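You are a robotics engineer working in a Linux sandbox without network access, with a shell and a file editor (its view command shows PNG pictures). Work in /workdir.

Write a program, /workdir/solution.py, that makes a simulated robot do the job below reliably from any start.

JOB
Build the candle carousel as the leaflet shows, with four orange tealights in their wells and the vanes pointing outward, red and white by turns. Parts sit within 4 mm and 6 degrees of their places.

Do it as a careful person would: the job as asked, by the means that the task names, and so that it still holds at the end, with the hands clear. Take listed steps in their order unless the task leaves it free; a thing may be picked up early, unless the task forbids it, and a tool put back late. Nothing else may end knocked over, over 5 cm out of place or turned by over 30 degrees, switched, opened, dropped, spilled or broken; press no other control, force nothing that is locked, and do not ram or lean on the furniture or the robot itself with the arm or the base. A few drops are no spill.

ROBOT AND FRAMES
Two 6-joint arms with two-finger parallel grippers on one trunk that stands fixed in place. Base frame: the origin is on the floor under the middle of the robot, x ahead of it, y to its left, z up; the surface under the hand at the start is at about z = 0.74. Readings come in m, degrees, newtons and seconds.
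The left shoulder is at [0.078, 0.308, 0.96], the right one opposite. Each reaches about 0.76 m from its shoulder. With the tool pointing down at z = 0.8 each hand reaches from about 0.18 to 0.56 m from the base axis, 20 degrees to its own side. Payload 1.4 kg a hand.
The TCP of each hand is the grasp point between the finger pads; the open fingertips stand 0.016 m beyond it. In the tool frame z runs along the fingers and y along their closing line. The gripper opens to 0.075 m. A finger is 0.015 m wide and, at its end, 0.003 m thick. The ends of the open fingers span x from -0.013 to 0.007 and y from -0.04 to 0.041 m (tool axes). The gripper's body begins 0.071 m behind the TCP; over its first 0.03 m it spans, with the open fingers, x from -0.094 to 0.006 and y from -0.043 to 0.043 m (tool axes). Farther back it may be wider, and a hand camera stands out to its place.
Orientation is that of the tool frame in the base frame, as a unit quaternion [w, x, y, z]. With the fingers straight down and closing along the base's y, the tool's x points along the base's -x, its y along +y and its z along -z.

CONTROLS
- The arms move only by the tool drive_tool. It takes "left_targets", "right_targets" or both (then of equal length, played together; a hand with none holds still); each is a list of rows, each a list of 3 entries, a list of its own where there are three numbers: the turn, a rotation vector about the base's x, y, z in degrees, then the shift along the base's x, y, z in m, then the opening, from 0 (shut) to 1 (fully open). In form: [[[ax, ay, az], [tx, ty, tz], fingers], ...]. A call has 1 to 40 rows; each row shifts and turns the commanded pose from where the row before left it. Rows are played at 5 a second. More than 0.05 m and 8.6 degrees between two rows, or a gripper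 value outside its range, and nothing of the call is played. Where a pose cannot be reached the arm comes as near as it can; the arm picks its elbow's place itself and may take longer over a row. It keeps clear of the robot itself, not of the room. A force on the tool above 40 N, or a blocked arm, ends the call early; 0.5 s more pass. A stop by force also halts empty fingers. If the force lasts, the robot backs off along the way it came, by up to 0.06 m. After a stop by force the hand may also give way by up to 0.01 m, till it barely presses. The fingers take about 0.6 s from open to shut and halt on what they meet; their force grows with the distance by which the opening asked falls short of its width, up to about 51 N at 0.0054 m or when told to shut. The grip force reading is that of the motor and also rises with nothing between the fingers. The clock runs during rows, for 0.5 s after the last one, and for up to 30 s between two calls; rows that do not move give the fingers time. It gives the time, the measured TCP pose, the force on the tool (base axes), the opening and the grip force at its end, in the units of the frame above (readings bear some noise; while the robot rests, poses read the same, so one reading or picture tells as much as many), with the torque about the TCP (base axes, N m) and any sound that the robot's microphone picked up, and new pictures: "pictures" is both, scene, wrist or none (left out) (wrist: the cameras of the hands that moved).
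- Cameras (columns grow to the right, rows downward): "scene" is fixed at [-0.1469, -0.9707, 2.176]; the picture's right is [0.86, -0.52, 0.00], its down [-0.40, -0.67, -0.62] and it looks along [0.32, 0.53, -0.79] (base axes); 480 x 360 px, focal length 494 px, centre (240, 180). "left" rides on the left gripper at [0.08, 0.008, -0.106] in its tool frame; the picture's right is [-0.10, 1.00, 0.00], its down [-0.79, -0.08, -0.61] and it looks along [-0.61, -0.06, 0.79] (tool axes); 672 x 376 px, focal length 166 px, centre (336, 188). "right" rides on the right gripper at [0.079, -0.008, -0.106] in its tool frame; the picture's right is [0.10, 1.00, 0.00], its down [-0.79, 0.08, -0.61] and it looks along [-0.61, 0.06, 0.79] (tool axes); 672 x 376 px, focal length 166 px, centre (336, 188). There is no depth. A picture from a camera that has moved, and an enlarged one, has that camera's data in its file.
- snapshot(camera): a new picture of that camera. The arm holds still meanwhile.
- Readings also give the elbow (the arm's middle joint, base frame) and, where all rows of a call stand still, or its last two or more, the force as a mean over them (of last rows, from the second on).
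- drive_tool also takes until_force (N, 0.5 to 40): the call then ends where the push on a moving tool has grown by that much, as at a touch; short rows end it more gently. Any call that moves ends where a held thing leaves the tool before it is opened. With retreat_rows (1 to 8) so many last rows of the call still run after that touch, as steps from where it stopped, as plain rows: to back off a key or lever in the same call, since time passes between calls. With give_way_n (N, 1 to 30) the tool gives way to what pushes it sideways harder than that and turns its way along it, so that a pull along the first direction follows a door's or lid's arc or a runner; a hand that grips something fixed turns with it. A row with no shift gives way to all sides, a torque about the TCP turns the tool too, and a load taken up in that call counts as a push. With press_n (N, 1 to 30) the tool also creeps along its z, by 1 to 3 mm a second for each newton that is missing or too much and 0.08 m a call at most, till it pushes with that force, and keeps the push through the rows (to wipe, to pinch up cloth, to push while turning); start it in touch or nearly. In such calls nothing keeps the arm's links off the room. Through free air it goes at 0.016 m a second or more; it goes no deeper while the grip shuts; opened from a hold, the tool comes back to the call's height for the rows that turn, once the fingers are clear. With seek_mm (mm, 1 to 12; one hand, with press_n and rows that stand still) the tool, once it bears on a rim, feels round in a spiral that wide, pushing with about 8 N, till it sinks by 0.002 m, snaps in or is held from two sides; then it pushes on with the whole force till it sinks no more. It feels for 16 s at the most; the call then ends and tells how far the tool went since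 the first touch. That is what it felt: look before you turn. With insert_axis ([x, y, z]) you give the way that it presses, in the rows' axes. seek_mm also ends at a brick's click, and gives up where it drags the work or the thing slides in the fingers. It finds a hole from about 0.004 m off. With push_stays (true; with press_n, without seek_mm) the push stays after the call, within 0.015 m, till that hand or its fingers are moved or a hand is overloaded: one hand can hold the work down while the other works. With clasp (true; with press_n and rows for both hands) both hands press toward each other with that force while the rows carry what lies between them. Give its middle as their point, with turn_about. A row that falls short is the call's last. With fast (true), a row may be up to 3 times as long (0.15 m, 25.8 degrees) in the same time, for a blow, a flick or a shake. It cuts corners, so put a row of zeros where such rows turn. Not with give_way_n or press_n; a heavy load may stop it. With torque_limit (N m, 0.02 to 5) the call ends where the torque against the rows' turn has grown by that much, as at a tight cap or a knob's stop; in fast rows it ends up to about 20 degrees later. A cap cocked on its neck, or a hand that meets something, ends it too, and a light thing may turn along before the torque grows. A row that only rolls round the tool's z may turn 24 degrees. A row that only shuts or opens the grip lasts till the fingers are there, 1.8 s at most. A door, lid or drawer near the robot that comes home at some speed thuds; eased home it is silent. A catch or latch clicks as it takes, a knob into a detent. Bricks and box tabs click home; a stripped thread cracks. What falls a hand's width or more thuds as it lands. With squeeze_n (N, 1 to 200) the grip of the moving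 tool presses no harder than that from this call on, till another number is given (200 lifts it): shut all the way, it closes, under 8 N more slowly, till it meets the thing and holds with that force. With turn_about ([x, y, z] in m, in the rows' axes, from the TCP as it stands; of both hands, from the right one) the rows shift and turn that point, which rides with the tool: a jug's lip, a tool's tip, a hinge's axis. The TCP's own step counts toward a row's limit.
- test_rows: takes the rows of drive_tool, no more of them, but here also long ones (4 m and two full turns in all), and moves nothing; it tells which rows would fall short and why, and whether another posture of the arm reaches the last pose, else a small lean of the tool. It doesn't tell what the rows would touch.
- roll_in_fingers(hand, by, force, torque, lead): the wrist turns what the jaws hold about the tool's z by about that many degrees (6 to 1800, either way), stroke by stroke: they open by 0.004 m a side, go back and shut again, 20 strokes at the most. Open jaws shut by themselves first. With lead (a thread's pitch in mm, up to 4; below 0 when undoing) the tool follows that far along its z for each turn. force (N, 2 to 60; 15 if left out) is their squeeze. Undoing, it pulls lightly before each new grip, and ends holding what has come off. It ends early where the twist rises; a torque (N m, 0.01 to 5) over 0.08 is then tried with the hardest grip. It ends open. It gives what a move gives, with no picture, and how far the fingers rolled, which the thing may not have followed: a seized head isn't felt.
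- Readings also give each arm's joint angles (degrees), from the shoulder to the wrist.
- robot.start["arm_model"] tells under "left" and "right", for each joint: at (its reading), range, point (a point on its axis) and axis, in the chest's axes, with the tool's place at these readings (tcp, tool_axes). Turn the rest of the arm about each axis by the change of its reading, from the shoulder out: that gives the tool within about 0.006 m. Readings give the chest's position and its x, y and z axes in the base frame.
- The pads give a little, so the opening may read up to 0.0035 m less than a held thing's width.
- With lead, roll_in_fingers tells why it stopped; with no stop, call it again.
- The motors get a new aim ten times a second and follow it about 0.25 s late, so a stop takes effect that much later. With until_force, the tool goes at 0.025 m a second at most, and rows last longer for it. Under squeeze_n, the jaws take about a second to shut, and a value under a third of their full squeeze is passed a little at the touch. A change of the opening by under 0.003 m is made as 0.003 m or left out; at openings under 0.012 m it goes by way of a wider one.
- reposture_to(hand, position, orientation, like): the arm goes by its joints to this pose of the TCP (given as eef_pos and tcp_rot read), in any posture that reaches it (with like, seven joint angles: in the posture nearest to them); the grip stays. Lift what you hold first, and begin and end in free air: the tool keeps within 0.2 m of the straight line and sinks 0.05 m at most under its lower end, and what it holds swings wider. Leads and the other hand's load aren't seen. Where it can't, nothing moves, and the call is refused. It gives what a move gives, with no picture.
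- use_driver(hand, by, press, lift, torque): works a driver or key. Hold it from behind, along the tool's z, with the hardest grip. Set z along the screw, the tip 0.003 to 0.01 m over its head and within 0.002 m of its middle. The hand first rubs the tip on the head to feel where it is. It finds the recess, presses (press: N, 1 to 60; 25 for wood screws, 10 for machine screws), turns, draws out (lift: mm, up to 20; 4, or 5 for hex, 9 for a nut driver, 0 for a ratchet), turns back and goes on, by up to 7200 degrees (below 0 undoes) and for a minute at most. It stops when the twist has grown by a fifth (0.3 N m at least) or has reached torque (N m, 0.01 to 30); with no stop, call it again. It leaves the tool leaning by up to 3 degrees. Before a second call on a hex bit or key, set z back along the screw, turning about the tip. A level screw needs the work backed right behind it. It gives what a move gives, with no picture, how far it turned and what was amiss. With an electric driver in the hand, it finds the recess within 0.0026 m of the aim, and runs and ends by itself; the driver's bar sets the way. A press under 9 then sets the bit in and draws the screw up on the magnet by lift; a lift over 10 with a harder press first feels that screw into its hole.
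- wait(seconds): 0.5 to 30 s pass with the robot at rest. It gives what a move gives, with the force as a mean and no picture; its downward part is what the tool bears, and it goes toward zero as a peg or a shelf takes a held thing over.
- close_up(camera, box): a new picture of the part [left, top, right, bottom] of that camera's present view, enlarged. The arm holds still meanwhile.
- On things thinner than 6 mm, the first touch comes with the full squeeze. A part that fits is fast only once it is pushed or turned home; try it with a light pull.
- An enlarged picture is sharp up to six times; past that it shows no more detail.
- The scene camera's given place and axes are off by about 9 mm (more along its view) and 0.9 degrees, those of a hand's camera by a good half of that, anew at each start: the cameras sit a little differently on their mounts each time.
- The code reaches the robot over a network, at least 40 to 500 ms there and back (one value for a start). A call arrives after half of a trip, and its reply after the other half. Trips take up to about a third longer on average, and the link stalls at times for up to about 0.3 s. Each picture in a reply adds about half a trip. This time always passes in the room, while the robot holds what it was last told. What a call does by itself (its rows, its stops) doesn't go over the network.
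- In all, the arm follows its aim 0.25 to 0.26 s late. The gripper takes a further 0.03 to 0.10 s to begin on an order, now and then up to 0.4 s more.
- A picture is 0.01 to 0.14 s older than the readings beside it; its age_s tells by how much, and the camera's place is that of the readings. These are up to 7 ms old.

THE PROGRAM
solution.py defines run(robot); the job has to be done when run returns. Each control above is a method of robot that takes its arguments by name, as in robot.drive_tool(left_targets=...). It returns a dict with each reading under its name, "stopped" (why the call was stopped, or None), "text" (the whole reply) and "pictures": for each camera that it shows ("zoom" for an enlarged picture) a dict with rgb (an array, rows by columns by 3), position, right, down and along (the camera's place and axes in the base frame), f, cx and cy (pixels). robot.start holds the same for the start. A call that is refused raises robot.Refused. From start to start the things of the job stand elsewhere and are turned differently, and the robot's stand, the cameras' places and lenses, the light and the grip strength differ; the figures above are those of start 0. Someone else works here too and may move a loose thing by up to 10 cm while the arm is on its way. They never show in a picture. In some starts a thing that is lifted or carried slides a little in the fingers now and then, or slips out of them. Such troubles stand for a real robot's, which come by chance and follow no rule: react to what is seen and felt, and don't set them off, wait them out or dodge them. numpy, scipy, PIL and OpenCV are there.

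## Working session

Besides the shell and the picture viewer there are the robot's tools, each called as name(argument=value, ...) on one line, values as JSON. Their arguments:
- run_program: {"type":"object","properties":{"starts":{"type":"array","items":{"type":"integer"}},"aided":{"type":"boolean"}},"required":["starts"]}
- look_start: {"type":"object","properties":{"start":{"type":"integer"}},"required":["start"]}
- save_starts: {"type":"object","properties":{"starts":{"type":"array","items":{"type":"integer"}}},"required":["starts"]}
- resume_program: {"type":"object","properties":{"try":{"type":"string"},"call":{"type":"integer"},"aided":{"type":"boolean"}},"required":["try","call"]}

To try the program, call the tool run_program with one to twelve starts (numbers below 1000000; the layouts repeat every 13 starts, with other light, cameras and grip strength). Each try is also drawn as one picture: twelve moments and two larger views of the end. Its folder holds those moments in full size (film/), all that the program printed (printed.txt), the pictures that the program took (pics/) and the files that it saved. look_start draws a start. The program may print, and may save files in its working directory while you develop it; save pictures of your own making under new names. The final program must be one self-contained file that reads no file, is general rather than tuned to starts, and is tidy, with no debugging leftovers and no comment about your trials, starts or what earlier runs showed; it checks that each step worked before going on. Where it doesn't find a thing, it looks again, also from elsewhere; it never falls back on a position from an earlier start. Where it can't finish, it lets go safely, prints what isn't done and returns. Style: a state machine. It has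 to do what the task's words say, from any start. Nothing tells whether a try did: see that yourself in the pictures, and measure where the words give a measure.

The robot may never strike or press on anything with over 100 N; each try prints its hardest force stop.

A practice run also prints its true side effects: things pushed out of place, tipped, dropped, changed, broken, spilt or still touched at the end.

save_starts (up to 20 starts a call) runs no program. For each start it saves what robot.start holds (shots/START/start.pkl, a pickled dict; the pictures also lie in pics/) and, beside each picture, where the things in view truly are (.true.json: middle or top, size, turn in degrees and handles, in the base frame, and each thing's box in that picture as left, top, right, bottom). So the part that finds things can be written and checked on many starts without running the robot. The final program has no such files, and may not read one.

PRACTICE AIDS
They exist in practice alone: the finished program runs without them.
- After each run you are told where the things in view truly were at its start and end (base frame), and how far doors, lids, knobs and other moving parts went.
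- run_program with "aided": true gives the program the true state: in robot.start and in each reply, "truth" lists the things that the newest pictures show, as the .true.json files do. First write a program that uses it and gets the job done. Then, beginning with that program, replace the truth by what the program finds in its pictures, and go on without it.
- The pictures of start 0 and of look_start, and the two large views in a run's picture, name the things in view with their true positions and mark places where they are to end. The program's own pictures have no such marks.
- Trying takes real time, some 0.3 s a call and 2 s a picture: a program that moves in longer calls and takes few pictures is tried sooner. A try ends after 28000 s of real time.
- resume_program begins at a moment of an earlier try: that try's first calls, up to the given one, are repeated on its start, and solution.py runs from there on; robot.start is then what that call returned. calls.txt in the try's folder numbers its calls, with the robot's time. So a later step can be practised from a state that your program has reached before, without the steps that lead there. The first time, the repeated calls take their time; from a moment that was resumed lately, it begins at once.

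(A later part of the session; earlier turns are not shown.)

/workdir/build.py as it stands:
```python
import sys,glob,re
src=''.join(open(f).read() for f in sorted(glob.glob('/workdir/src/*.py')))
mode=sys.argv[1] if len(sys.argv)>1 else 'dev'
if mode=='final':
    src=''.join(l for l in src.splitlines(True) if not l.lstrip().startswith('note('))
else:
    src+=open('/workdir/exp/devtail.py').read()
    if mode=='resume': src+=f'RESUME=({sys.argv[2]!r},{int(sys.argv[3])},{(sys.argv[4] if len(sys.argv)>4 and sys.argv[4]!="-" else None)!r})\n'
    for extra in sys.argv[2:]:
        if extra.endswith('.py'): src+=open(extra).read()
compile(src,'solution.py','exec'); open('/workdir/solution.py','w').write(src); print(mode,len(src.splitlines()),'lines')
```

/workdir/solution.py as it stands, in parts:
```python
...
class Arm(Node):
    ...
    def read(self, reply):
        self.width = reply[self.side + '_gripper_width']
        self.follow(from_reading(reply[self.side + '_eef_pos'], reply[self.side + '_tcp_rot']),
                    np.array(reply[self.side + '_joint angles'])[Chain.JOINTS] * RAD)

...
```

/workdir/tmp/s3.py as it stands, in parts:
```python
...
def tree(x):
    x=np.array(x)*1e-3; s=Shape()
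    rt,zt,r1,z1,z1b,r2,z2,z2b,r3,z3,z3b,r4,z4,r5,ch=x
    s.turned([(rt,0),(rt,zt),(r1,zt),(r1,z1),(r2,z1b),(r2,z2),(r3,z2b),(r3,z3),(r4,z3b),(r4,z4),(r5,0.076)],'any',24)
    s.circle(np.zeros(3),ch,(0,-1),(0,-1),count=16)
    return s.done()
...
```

```bash
cd /workdir && cat src/b_shapes.py src/c_sight.py
```

```text
# ---------------------------------------------------------------- shapes

MM = 0.001

# How a colour falls when an edge is crossed from the inside; 'any' takes every step.
TONES = {'any': (0, 0, 0), 'red': (0.9, -1.2, 0), 'yellow': (0, 1.1, -1.5), 'green': (-1.5, 1.4, 0),
         'warm': (1.0, 0, -1.1), 'dark': (-0.33, -0.33, -0.33)}
TONE_WAYS = np.array(list(TONES.values()))


class Shape:
    """A body as convex pieces (for hiding and bumping) and sampled edges (for fitting), drawn in mm.
    step is the spacing of the samples, vague by how much it may look too large or too small."""

    def __init__(self, step=1.5, vague=0.12):
        self.vague = vague * MM
        self.step, self.hulls, self.cones, self.rows, self.pieces, self.skin = step, [], [], [], [], []

    def line(self, a, b, n1, n2, out, tone):
        """A straight edge between the faces with normals n1 and n2."""
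        a, b = np.array(a, float), np.array(b, float)
        for s in self.spread(np.linalg.norm(b - a)):
            self.rows.append(np.r_[(a + s * (b - a)) * MM, unit(b - a), n1, n2, out, list(TONES).index(tone)])

    def spread(self, length):
        n = int(length / self.step + 0.3)
        return (np.arange(n) + 0.8) / (n + 0.6)

    def circle(self, centre, r, n1=(0, 1), n2=(0, 1), out=1, tone='any'):
        """A level circle; the normals of its faces are given as (outward, upward)."""
        n = max(12, int(2 * math.pi * r / self.step))
        for e in map(heading, (np.arange(n) + 0.5) * 2 * math.pi / n):
            f1, f2 = unit(n1[0] * e + n1[1] * EZ), unit(n2[0] * e + n2[1] * EZ)
            away = out * e if n1 == n2 else f1 + f2
            self.rows.append(np.r_[(centre + r * e) * MM, cross(EZ, e), f1, f2, away, list(TONES).index(tone)])

    def socket(self, centre, way, half=4.28):
        """The mouth of a square hole in a level face."""
        corners = [centre + half * (a * way + b * cross(EZ, way)) for a, b in ((-1, -1), (1, -1), (1, 1), (-1, 1))]
        for a, b in zip(corners, corners[1:] + corners[:1]):
            self.line(a, b, EZ, EZ, a + b - 2 * np.array(centre), 'dark')

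    def solid(self, corners, ridges=()):
        """A convex piece; points along its ridges stand for it when it is tested against another."""
        corners = np.array(corners, float) * MM
        planes = ConvexHull(corners).equations
        self.hulls.append(planes[np.unique(np.round(planes, 5) + 0.0, axis=0, return_index=True)[1]])
        self.pieces.append(corners)
        for i, j in ridges:
            n = int(np.linalg.norm(corners[i] - corners[j]) / (3 * self.step * MM)) + 2
            self.skin.append(np.linspace(corners[i], corners[j], n))

    def prism(self, lower, upper, tone='any', keep=None):
        """The body between two matching convex polygons; keep(a, b) tells which edges show in pictures."""
        lower, upper = np.array(lower, float), np.array(upper, float)
        middle, n = np.vstack([lower, upper]).mean(0), len(lower)
        rings = [(k + i, k + (i + 1) % n) for k in (0, n) for i in range(n)]
        self.solid(np.vstack([lower, upper]), rings + [(i, n + i) for i in range(n)])

        def face(a, b, c):
            v = unit(cross(b - a, c - a))
            return v if v @ (a - middle) > 0 else -v

        sides = [face(lower[i], lower[(i + 1) % n], upper[i]) for i in range(n)]
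        for i in range(n):
            edges = [(lower[i], upper[i], sides[i - 1])]
            edges += [(ring[i], ring[(i + 1) % n], face(*ring[:3])) for ring in (lower, upper)]
            for a, b, other in edges:
                if tone and (keep is None or keep(a, b)):
                    self.line(a, b, other, sides[i], other + sides[i], tone)

    def box(self, low, high, tone='any', keep=None):
        ring = [(low[0], low[1]), (high[0], low[1]), (high[0], high[1]), (low[0], high[1])]
        self.prism([(*c, low[2]) for c in ring], [(*c, high[2]) for c in ring], tone, keep)

    def turned(self, profile, tone='any', rims=True):
        """A body of revolution about z; profile lists (radius, height) from the bottom up."""
        points = [(0.0, profile[0][1])] + list(profile) + [(0.0, profile[-1][1])]
        normals = [tuple(unit([z1 - z0, r0 - r1])) for (r0, z0), (r1, z1) in zip(points, points[1:])]
        for (r, z), n1, n2 in zip(profile, normals, normals[1:]):
            if rims and n1[0] * n2[1] - n1[1] * n2[0] > 0:
                self.circle(z * EZ, r, n1, n2, tone=tone)
        for (r0, z0), (r1, z1) in zip(profile, profile[1:]):
            if z1 > z0:
                n = 8 if max(r0, r1) < 9 else 20
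                around = np.array([heading(a) for a in np.arange(n) * 2 * math.pi / n])
                self.solid(np.vstack([around * r0 + z0 * EZ, around * r1 + z1 * EZ]), [(i, n + i) for i in range(n)])
                self.cones.append((r0 * MM, z0 * MM, r1 * MM, z1 * MM, self.spread(z1 - z0), list(TONES).index(tone)))

    def done(self):
        self.rows = np.array(self.rows).reshape(-1, 16)
        self.planes, self.starts = np.vstack(self.hulls), np.cumsum([0] + [len(h) for h in self.hulls[:-1]])
        self.corners = np.vstack(self.pieces)
        self.skin = np.unique(np.round(np.vstack(self.skin), 5), axis=0)
        self.low, self.high = self.corners.min(0), self.corners.max(0)
        self.middle = (self.low + self.high) / 2
        self.radius = np.linalg.norm(self.corners - self.middle, axis=1).max()
        return self

    def hides(self, P, eye, skin=-5e-5):
        """Which points lie behind or inside the shape (grown by skin); a piece round the eye hides nothing."""
        rays = eye - P
        s = np.clip(((self.middle - P) * rays).sum(1) / (rays * rays).sum(1), 0, 1)
        hidden = np.linalg.norm(P + s[:, None] * rays - self.middle, axis=1) < self.radius + skin
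        if hidden.any():
            a = P[hidden] @ self.planes[:, :3].T + self.planes[:, 3] - skin
            b = self.planes[:, :3] @ eye + self.planes[:, 3] - skin
            t = a / (a - b + 1e-15)
            enter = np.maximum.reduceat(np.where(a > 0, np.where(b > 0, 2, t), 0), self.starts, axis=1)
            leave = np.minimum.reduceat(np.where((a <= 0) & (b > 0), t, 1), self.starts, axis=1)
            hidden[hidden] = ((enter < leave) & (np.maximum.reduceat(b, self.starts) > 0)).any(1)
        return hidden

    def distance(self, P, enough, radii=0.0):
        """About how far the nearest of some balls is from the shape, if less than enough; below zero inside."""
        radii = np.broadcast_to(radii, len(P))
        near = np.maximum(self.low - P, P - self.high).max(1) < enough + radii
        if not near.any():
            return enough
        heights = np.maximum.reduceat(P[near] @ self.planes[:, :3].T + self.planes[:, 3], self.starts, axis=1)
        return min(enough, (heights.min(1) - radii[near]).min())

    def edges(self, eye):
        """All edge samples: points, tangents, outward ways, tones, 'faces the eye', 'is outline'."""
        rows = [self.rows]
        for r0, z0, r1, z1, s, tone in self.cones:
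            slope = (r1 - r0) / (z1 - z0)
            c = (r0 + slope * (eye[2] - z0)) / (math.hypot(eye[0], eye[1]) + 1e-9)
            for side in (1, -1):
                e = heading(math.atan2(eye[1], eye[0]) + side * math.acos(max(-1, min(1, c))))
                a, b = e * r0 + z0 * EZ, e * r1 + z1 * EZ
                look = unit(eye - a) * (abs(c) < 0.97)
                rest = np.concatenate([unit(b - a), look, -look, e - slope * EZ, [tone]])
                rows.append(np.hstack([a + s[:, None] * (b - a), np.tile(rest, (len(s), 1))]))
        rows = np.vstack(rows)
        P = rows[:, :3]
        look = unit(eye - P)
        f1, f2 = (look * rows[:, 6:9]).sum(1), (look * rows[:, 9:12]).sum(1)
        flat = (rows[:, 6:9] == rows[:, 9:12]).all(1)
        return P, rows[:, 3:6], rows[:, 12:15], rows[:, 15].astype(int), np.maximum(f1, f2) > 0.03, (f1 * f2 < 0) | flat


def clearance(a, A, b, B, enough):
    """About how far the shapes a at A and b at B are apart, if less than enough."""
    if np.linalg.norm(apply(A, a.middle) - apply(B, b.middle)) > a.radius + b.radius + enough:
        return enough
    M = inv(B) @ A
    return a.distance(apply(inv(M), b.skin), b.distance(apply(M, a.skin), enough))


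def block(low, high, step=10):
    s = Shape(step)
    s.box(low, high, None)
    return s.done()


# ---------------------------------------------------------------- pictures

def ramp(x, a, b):
    return np.clip((x - a) / (b - a), 0, 1)


def doubt(shift, turn):
    """Covariance of a pose that is known to within shift (mm) and turn (degrees), per axis."""
    return np.diag(np.r_[np.ones(3) * shift * MM, np.ones(3) * turn * RAD] ** 2)


class Lens:
    """A pinhole camera at the pose C."""

    def __init__(self, C, f, size, centre=None):
        self.C, self.f, self.size = C, f, np.array(size)
        self.centre = (self.size / 2 if centre is None else np.array(centre)) - 0.5

    @property
    def eye(self):
        return self.C[:3, 3]

    def project(self, P):
        """Pixels and depths of points."""
        X = (P - self.eye) @ self.C[:3, :3]
        return X[..., :2] / np.maximum(X[..., 2:], 1e-3) * self.f + self.centre, X[..., 2]

    def rays(self, uv):
        xy = (np.asarray(uv, float) - self.centre) / self.f
        return unit(np.concatenate([xy, np.ones(xy.shape[:-1] + (1,))], -1) @ self.C[:3, :3].T)

    def on_level(self, uv, z):
        """Where the pixels' rays meet the level plane at height z."""
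        d = self.rays(uv)
        return self.eye + d * ((z - self.eye[2]) / np.minimum(d[..., 2:], -1e-3))

    def inside(self, uv, margin=0):
        return ((uv >= margin) & (uv <= self.size - 1 - margin)).all(-1)

    def silhouette(self, pieces, T):
        mask = np.zeros(self.size[::-1], np.uint8)
        for corners in pieces:
            uv, depth = self.project(apply(T, corners))
            if depth.min() > 0.004:
                cv2.fillConvexPoly(mask, cv2.convexHull((np.clip(uv, -2e4, 2e4) * 8).astype(np.int32)), 1, shift=3)
        return mask

    def edge_points(self, shape, T, blockers=()):
        """The shape's edge samples that this picture shows, and their outward normals in it."""
        eye = apply(inv(T), self.eye)
        P, along, out, tone, facing, outline = shape.edges(eye)
        X = apply(T, P)
        uv, depth = self.project(X)
        index = np.flatnonzero(facing & (depth > 0.02) & self.inside(uv, 3))
        index = index[~shape.hides(P[index], eye)]
        for other, B in blockers:
            B = inv(B)
            index = index[~other.hides(apply(B, X[index]), apply(B, self.eye), 0.6 * MM)]
        t = self.project(apply(T, P[index] + 1e-4 * along[index]))[0] - uv[index]
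        broadside = np.linalg.norm(t, axis=1) * depth[index] / self.f > 2e-5
        index, t = index[broadside], unit(t[broadside])
        n = np.column_stack([t[:, 1], -t[:, 0]])
        away = self.project(apply(T, P[index] + 1e-4 * out[index]))[0] - uv[index]
        n *= np.where((n * away).sum(1) < 0, -1, 1)[:, None]
        return index, P[index], uv[index], n, tone[index], outline[index]

    def towards(self, point, pixel, half, plumb=False):
        """A small camera at the same place with the point in its middle, where a pixel is that wide.
        If it is plumb, it shows level things undistorted."""
        C = pose(frame(-EZ, EX) if plumb else frame(point - self.eye, self.C[:3, 0]), self.eye)
        X = apply(inv(C), point)
        return Lens(C, X[2] / pixel, (2 * half + 1, 2 * half + 1), half + 0.5 - X[:2] / pixel)


class View(Lens):
    """One picture; cast is its camera's colour cast, as red over green and green over blue."""

    UNSEEN = 0.3
    TABLE_TINT = np.array([-0.06, 0.06])

    def __init__(self, picture, C, cast=(0, 0)):
        super().__init__(C, picture['f'], picture['rgb'].shape[1::-1], (picture['cx'], picture['cy']))
        self.rgb = cv2.GaussianBlur(picture['rgb'].astype(np.float32), (0, 0), 0.7)
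        self.cast, self.maps = cast, {}

    def chroma(self):
        r, g, b = np.moveaxis(np.log(cv2.GaussianBlur(self.rgb, (0, 0), 0.8) + 8), 2, 0)
        return r - g - float(self.cast[0]), g - b - float(self.cast[1]), np.exp(np.maximum(r, g)) - 8

    def table_cast(self, P):
        """The colour cast, taken from a grid of points most of which lie on the pale table top."""
        rg, gb, light = (self.sample(x, self.project(P)[0], 0) for x in self.chroma())
        tints, tint = np.stack([rg, gb], -1)[(light > 100) & (light < 245)], self.TABLE_TINT
        for window in (0.25, 0.12, 0.06):
            near = tints[np.abs(tints - tint).max(1) < window]
            tint = np.median(near, axis=0) if len(near) else tint
        return self.cast + tint - self.TABLE_TINT

    def chance(self, colour):
        """For each pixel, how well it has the colour."""
        if not self.maps:
            rg, gb, light = self.chroma()
            grey = ramp(np.abs(gb - 0.05), 0.16, 0.11) * ramp(rg, 0.17, 0.11)
            warm = ramp(rg + gb, 0.24, 0.36) * ramp(rg - gb, 0.35, 0.2)
            self.maps = {'red': ramp(rg - gb, 0.2, 0.4) * ramp(rg, 0.3, 0.45),
                         'green': ramp(rg, -0.17, -0.28),
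                         'wood': warm * ramp(gb, 0.75, 0.6) * ramp(light, 30, 50),
                         'wax': warm * ramp(light + 60 * ramp(rg, 0.32, 0.42), 150, 195) * ramp(rg, 0.03, 0.08),
                         'brass': ramp(gb, 0.5, 0.7),
                         'white': np.maximum(grey * ramp(rg, -0.04, -0.01) * ramp(light, 100, 135),
                                             ramp(self.rgb[..., 0], 238, 250) * ramp(self.rgb[..., 2], 205, 220)),
                         'black': ramp(light, 120, 95) * ramp(np.abs(rg) + np.abs(gb), 0.35, 0.25)}
        return self.maps[colour]

    def sample(self, image, uv, outside=None):
        uv = np.asarray(uv, np.float32)
        border = cv2.BORDER_REPLICATE if outside is None else cv2.BORDER_CONSTANT
        return cv2.remap(image, uv[..., 0], uv[..., 1], cv2.INTER_LINEAR, borderMode=border, borderValue=outside or 0)

    def field(self, colour, P, masks):
        """The colour's chance at a grid of points; undecided where the picture doesn't show them."""
        chance = self.chance(colour).copy()
        for pieces, T in masks:
            chance[self.silhouette(pieces, T) > 0] = self.UNSEEN
        uv = self.project(P)[0]
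        rows, columns = np.array(uv.shape[:2]) // 2
        stride = np.linalg.norm(uv[rows, columns] - uv[rows, columns - 1])
        return self.sample(cv2.GaussianBlur(chance, (0, 0), np.clip(0.4 * stride, 0.3, 6)), uv, self.UNSEEN)

    def find_edges(self, uv, n, tone, reach):
        """Along each normal: offsets and strengths of the three clearest colour steps."""
        pitch = max(0.5, reach / 16)
        s = np.arange(-reach - 2 * pitch, reach + 2.5 * pitch, pitch)
        line = uv[:, None] + s[:, None] * n[:, None]
        side = np.column_stack([n[:, 1], -n[:, 0]])[:, None] * 1.3
        profile = sum(self.sample(self.rgb, line + k * side) for k in (-1, 0, 1)) / 3
        drop = (profile[:, :-2] - profile[:, 2:]) / (0.4 * profile[:, 1:-1].mean(2, keepdims=True) + 30)
        drop /= min(2 * pitch, 2.0)
        grey = drop.mean(2)
        plain = np.sqrt(grey ** 2 + 1.5 * ((drop - grey[..., None]) ** 2).sum(2))
        score = np.where((tone == 0)[:, None], plain, np.einsum('nsc,nc->ns', drop, TONE_WAYS[tone]))
        a, b, c = score[:, :-2], score[:, 1:-1], score[:, 2:]
        peak = np.where((b > a) & (b >= c) & (b > 0.015), b, 0)
        offset = s[2:-2] + pitch * np.clip(0.5 * (c - a) / (2 * b - a - c + 1e-9), -0.5, 0.5)
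        best = np.argsort(-peak, axis=1)[:, :3]
        return np.take_along_axis(offset, best, 1), np.take_along_axis(peak, best, 1)


class Fit:
    """A shape moved from the pose T (with that covariance) until its edges lie on those of a picture."""

    def __init__(self, view, shape, T, covariance, blockers=()):
        self.view, self.T, self.covariance = view, T, covariance
        self.support, self.shown = 0.0, 0.0
        middle = apply(T, shape.middle)
        self.range = np.linalg.norm(middle - view.eye)
        scale = view.f / self.range
        across = np.eye(3) - np.outer(*[unit(middle - view.eye)] * 2)
        slack = math.sqrt(np.trace(across @ covariance[:3, :3]) / 2 + np.trace(covariance[3:, 3:]) * shape.radius ** 2 / 4)
        finest = max(2.5, 0.5 * MM * scale)
        reach = np.clip(2.5 * slack * scale, 1.5 * finest, 40)
        shown = view.edge_points(shape, T, blockers)[1]
        size = np.linalg.norm(shown - shown.mean(0), axis=1).mean() if len(shown) > 9 else shape.radius
        self.vague = block_diag(np.outer(*[(middle - view.eye) * (0.001 + shape.vague / size)] * 2), np.zeros((3, 3)))
        prior = block_diag(np.linalg.inv(covariance + self.vague), (0.3 + 0.06 * MM * scale) ** -2)
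        grow = 0.0
        for reach in np.geomspace(reach, finest, int(math.log(reach / finest) / 0.6) + 2):
            _, P, uv, n, tone, outline = view.edge_points(shape, self.T, blockers)
            if outline.sum() < 10:
                return
            offset, strength = view.find_edges(uv, n, tone, reach)
            target = (uv * n).sum(1)[:, None] + offset
            trust = strength ** 2 / (strength + 0.08) / (strength[:, :1] + 1e-6) * np.where(outline, 1.0, 0.5)[:, None]
            density = min(1.0, 120 / len(P), shape.step * MM * scale / 3)
            for spread in np.maximum(reach * np.array([0.7, 0.5, 0.35, 0.25]), 0.6):
                X = apply(self.T, P)
                uv, depth = view.project(X)
                miss = target - ((uv * n).sum(1) + grow * outline)[:, None]
                share = trust / (1 + (miss / spread) ** 2) ** 2
                share *= share / (share.sum(1, keepdims=True) + 1e-9) * density / max(spread, 0.8) ** 2
                g = np.column_stack([n * view.f, -((uv - view.centre) * n).sum(1)]) / depth[:, None] @ view.C[:3, :3].T
                J = np.column_stack([g, np.cross(X - self.T[:3, 3], g), outline])
                info, pull = (J.T * share.sum(1)) @ J, J.T @ (share * miss).sum(1)
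                step = np.linalg.solve(info + prior, pull + prior @ np.r_[gap(self.T, T), -grow])
                self.T, grow = nudged(self.T, step), grow + step[6]
        met = ((np.abs(miss) < 0.48 * finest) & (strength > 0.025)).any(1) & outline
        self.support = met.sum() / outline.sum()
        self.shown = outline.sum() * shape.step * MM / (2 * math.pi * min(shape.radius, 0.035))
        self.weigh(info, pull - info @ step, prior[6, 6], grow, shape)

    def weigh(self, info, pull, stiffness, grow, shape):
        """Sums the picture up as: rows @ (the step from T to the true pose) = values, within noise."""
        lean = info[:6, 6] / (info[6, 6] + stiffness)
        info, pull = info[:6, :6] - np.outer(lean, info[6, :6]), pull[:6] - lean * (pull[6] - stiffness * grow)
        gains, ways = np.linalg.eigh(info)
        root = np.sqrt(np.maximum(gains, 1e-3))
        self.rows = root[:, None] * ways.T
        self.values = ways.T @ pull / root * (gains > 1)
        lever = carry(self.T[:3, 3] - apply(self.T, shape.middle))
        flaw = doubt(0.08, 0.1 + 0.1 * MM / shape.radius / RAD) + self.vague
        self.noise = np.eye(6) + self.rows @ lever @ flaw @ lever.T @ self.rows.T
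        gain = self.covariance @ self.rows.T @ np.linalg.inv(self.rows @ self.covariance @ self.rows.T + self.noise)
        self.covariance = self.covariance - gain @ self.rows @ self.covariance


class Match:
    """Compares silhouettes of a kind of thing with its colour round one point of a picture."""

    def __init__(self, view, kind, point, masks, play=0.0):
        self.kind = kind
        half, play = int(1.3 * kind.span / kind.pixel) + 4, int(play * kind.span / kind.pixel)
        self.lens, self.wide = (view.towards(point, kind.pixel, size, kind.level) for size in (half, half + play))
        self.middle = np.array([half, half])
        grid = np.stack(np.meshgrid(*map(np.arange, self.wide.size)), -1)
        self.field = view.field(kind.colour, view.eye + 0.3 * self.wide.rays(grid), masks)

    def best(self, T):
        """The best likeness of the silhouette at T within the play, and the pixel where it is found."""
        mask = self.lens.silhouette(self.kind.patch, T)
        band = cv2.dilate(mask, np.ones((5, 5), np.uint8)) - mask
        kernel = (mask / (mask.sum() + 1) - band / (band.sum() + 1)).astype(np.float32)
        _, likeness, _, at = cv2.minMaxLoc(cv2.matchTemplate(self.field, kernel, cv2.TM_CCORR))
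        return likeness, self.middle + at

    def guesses(self, floor, count):
        """The likeliest poses in which the thing may lie on a floor of that height."""
        found, kind = [], self.kind
        for R, rise in kind.lies:
            likeness, uv = self.best(pose(R, self.lens.on_level(self.middle, floor + rise) - R @ kind.heart))
            found.append((likeness, pose(R, self.wide.on_level(uv, floor + rise) - R @ kind.heart)))
        chosen = []
        for likeness, T in sorted(found, key=lambda f: -f[0])[:12 * count]:
            if likeness > 0.25 and all(kind.turn_between(T, other) > 28 * RAD for other in chosen):
                chosen.append(T)
        return chosen[:count]


def likeness(view, kind, T, masks):
    return Match(view, kind, apply(T, kind.heart), masks).best(T)[0]
```

```bash
cd /workdir && cat > tmp/lint.py <<'EOF'
import ast,re,sys
src=open('/workdir/solution.py').read(); tree=ast.parse(src)
for i,l in enumerate(src.splitlines(),1):
    if len(l)>120: print('LONG',i,len(l),l.strip()[:200])
words=re.findall(r'\w+',src)
from collections import Counter
c=Counter(words)
for n in ast.walk(tree):
    if isinstance(n,(ast.FunctionDef,ast.ClassDef)) and c[n.name]<2 and not n.name.startswith('__'): print('UNUSED def',n.name)
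    if isinstance(n,ast.FunctionDef):
        st={x.id for x in ast.walk(n) if isinstance(x,ast.Name) and isinstance(x.ctx,ast.Store)}|{a.arg for a in n.args.args}
        ld={x.id for x in ast.walk(n) if isinstance(x,ast.Name) and isinstance(x.ctx,ast.Load)}
        u=st-ld-{'_','self'}
        if u: print('UNUSED local',n.name,u)
for n in tree.body:
    if isinstance(n,ast.Assign):
        for x in ast.walk(n):
            if isinstance(x,ast.Name) and isinstance(x.ctx,ast.Store) and c[x.id]<2: print('UNUSED const',x.id)
stores={x.attr for x in ast.walk(tree) if isinstance(x,ast.Attribute) and isinstance(x.ctx,ast.Store)}
loads={x.attr for x in ast.walk(tree) if isinstance(x,ast.Attribute) and isinstance(x.ctx,ast.Load)}
print('attrs never read',stores-loads)
EOF
./py build.py final && ./py tmp/lint.py
```

```text
final 2608 lines
LONG 503 123 slack = math.sqrt(np.trace(across @ covariance[:3, :3]) / 2 + np.trace(covariance[3:, 3:]) * shape.radius ** 2 / 4)
LONG 640 127 grips = [g for h, width, bite, cost in bands for g in grips_at(kind.shape, (0, 0, h), EY, -EZ, width, bite, pitches, cost)]
LONG 651 134 grips += grips_at(shape, (x, 0, 8), R[:, 1], -R[:, 2], 8 + abs(roll) / 7, 3.5, range(-30, 46, 15), roll ** 2 / 16, askew=True)
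LONG 662 135 grips += grips_at(shape, (14, 0, 6.25), R[:, 1], -R[:, 2], width, bite, range(-60, 61, 20), cost + more, False, askew=True)
LONG 663 126 grips += grips_at(shape, (72, 0, BLADE_AXIS), blade[:, 1], -blade[:, 2], 44, 3.5, range(-30, 31, 15), 7, False, snug=True)
LONG 671 121 return [g for point, width in places for g in grips_at(RED_VANE.shape, point, EY, -EZ, width, 4, range(-60, 76, 15))]
LONG 702 122 for centre, outer, inner, tone in [(np.zeros(3), 31.97, 28.19, 'red')] + [(w, 24.67, 21.56, 'yellow') for w in WELLS]:
LONG 744 122 s.turned([(12, 0), (12, 12), (25, 12), (25, 22), (20, 28), (20, 38), (15, 44), (15, 54), (10, 60), (10, 70), (5, 76)])
LONG 834 137 **dict.fromkeys(VANES, [pose(rot(-EZ * math.pi / 2), (x, y, 0.015)) for x in (-0.076, 0.004, 0.084) for y in (-0.014, 0.098)])}
LONG 1156 124 aims = [q + self.lead(ways[min(np.searchsorted(marks, t, 'right'), len(ways)) - 1], q) for t, q in zip(times, aims)]
LONG 1292 124 mark, fit = max(((fit.support + 0.2 * likeness(view, kind, fit.T, masks), fit) for fit in fits), key=lambda m: m[0])
LONG 1310 121 depths = np.where((np.abs(on_board) < BOARD_TOP.max(0) - (0.004, 0.004, -1)).all(1), -on_board[:, 2], depths)
LONG 1417 124 marks = [self.judge(base, T, [view]) for p in self.seeds(view, BASE, base)[:2] for T in self.guesses(view, base, p)]
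LONG 1487 122 least = min(least, self.solids[i][0].distance(apply(self.inverses[i], balls), least + BULK, Arm.RADII) - BULK)
LONG 1497 123 return room.min() > 1.5 * RAD and all(self.slack(p, width, load, need + 1e-4) >= need for p, need in zip(q, needs))
LONG 1589 121 cost = np.nan_to_num(rate(ways, q) + 0.2 * np.linalg.norm(q - arm.q, axis=1)) + 0.3 * strain(q, room) + 0.6 * farther
LONG 1596 121 found.append((cost[i] + 3 * max(hidden_share(scene, arm, T[i], space.balls, *sight) for sight in sights), i))
LONG 1772 131 grips = [g for g in self.grips if goals and not g.askew and (len(self.spins) > 1 or any(hands_apart(g, e) for e in goals))]
LONG 1865 121 A[:, 2, 3] = corners[:, 2].min() + RANDOM.choice((0.004, 0.013), count) - (A[:, 2, :3] @ jaws(SHUT).corners.T).min(1)
LONG 1982 121 zone = np.array([(point[0] + x, point[1] + y, TABLE + 0.03) for x in (-half, 0, half) for y in (-half, 0, half)])
LONG 2024 123 if view.inside(view.project(points)[0]).all() and hidden_share(scene, arm, arm.T, balls, points, thing) < 0.25:
LONG 2183 125 while seen and steps < 9 and self.steer(arm, seat, spin, seat.depth + height, weights, 0.5 if steps else enough):
LONG 2276 121 thing.reset(pose(frame(EZ, thing.local[:3, 0]), thing.seat.local[:3, 3]), thing.parent, PLAY[thing.kind])
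LONG 2317 123 [Seat(VANES[k % 2], hub, SOCKET_RADIUS * heading(a), -13.5, 13.5, 0.7, turn=a) for k, a in enumerate(SOCKETS)],
LONG 2325 128 ROUNDS = [(depth, limit) for limit in (1.8, 3.3, 4.5, 6.5, 7.5, 9, 12, 99) for depth in range(3) if limit > 1.5 + 2 * depth]
LONG 2352 124 """Squares of the table in which to look for a thing, the likeliest first: middle, half size, off the boards too."""
LONG 2359 121 for x, y, half in [(0, 0, 0.17)] + [(x, y, 0.11) for x in (-0.11, 0.11) for y in (-0.08, 0.08)] + [(0, 0, 0.17)]:
LONG 2384 126 arm.cast = arm.view(self.robot.snapshot(camera=arm.side)['pictures'][arm.side]).table_cast(WORK_AREA[130:300, 80:170])
LONG 2409 124 turns = [0] if seats[0].kind not in VANES else [0, 60] if len(seats) == 6 else sorted(range(-150, 181, 30), key=abs)
LONG 2558 122 unsure = [s for s in unsure if not (scene.track(arm, view, s.part, doubt(1, 2)) and self.sits(s, s.part))]
LONG 2570 124 if holder and (not holder.grip.fits(holder.width) or (isinstance(self.trouble, Vanished) and holder.width < 0.003)):
UNUSED local rate {'q'}
UNUSED local clear {'j'}
attrs never read set()
```

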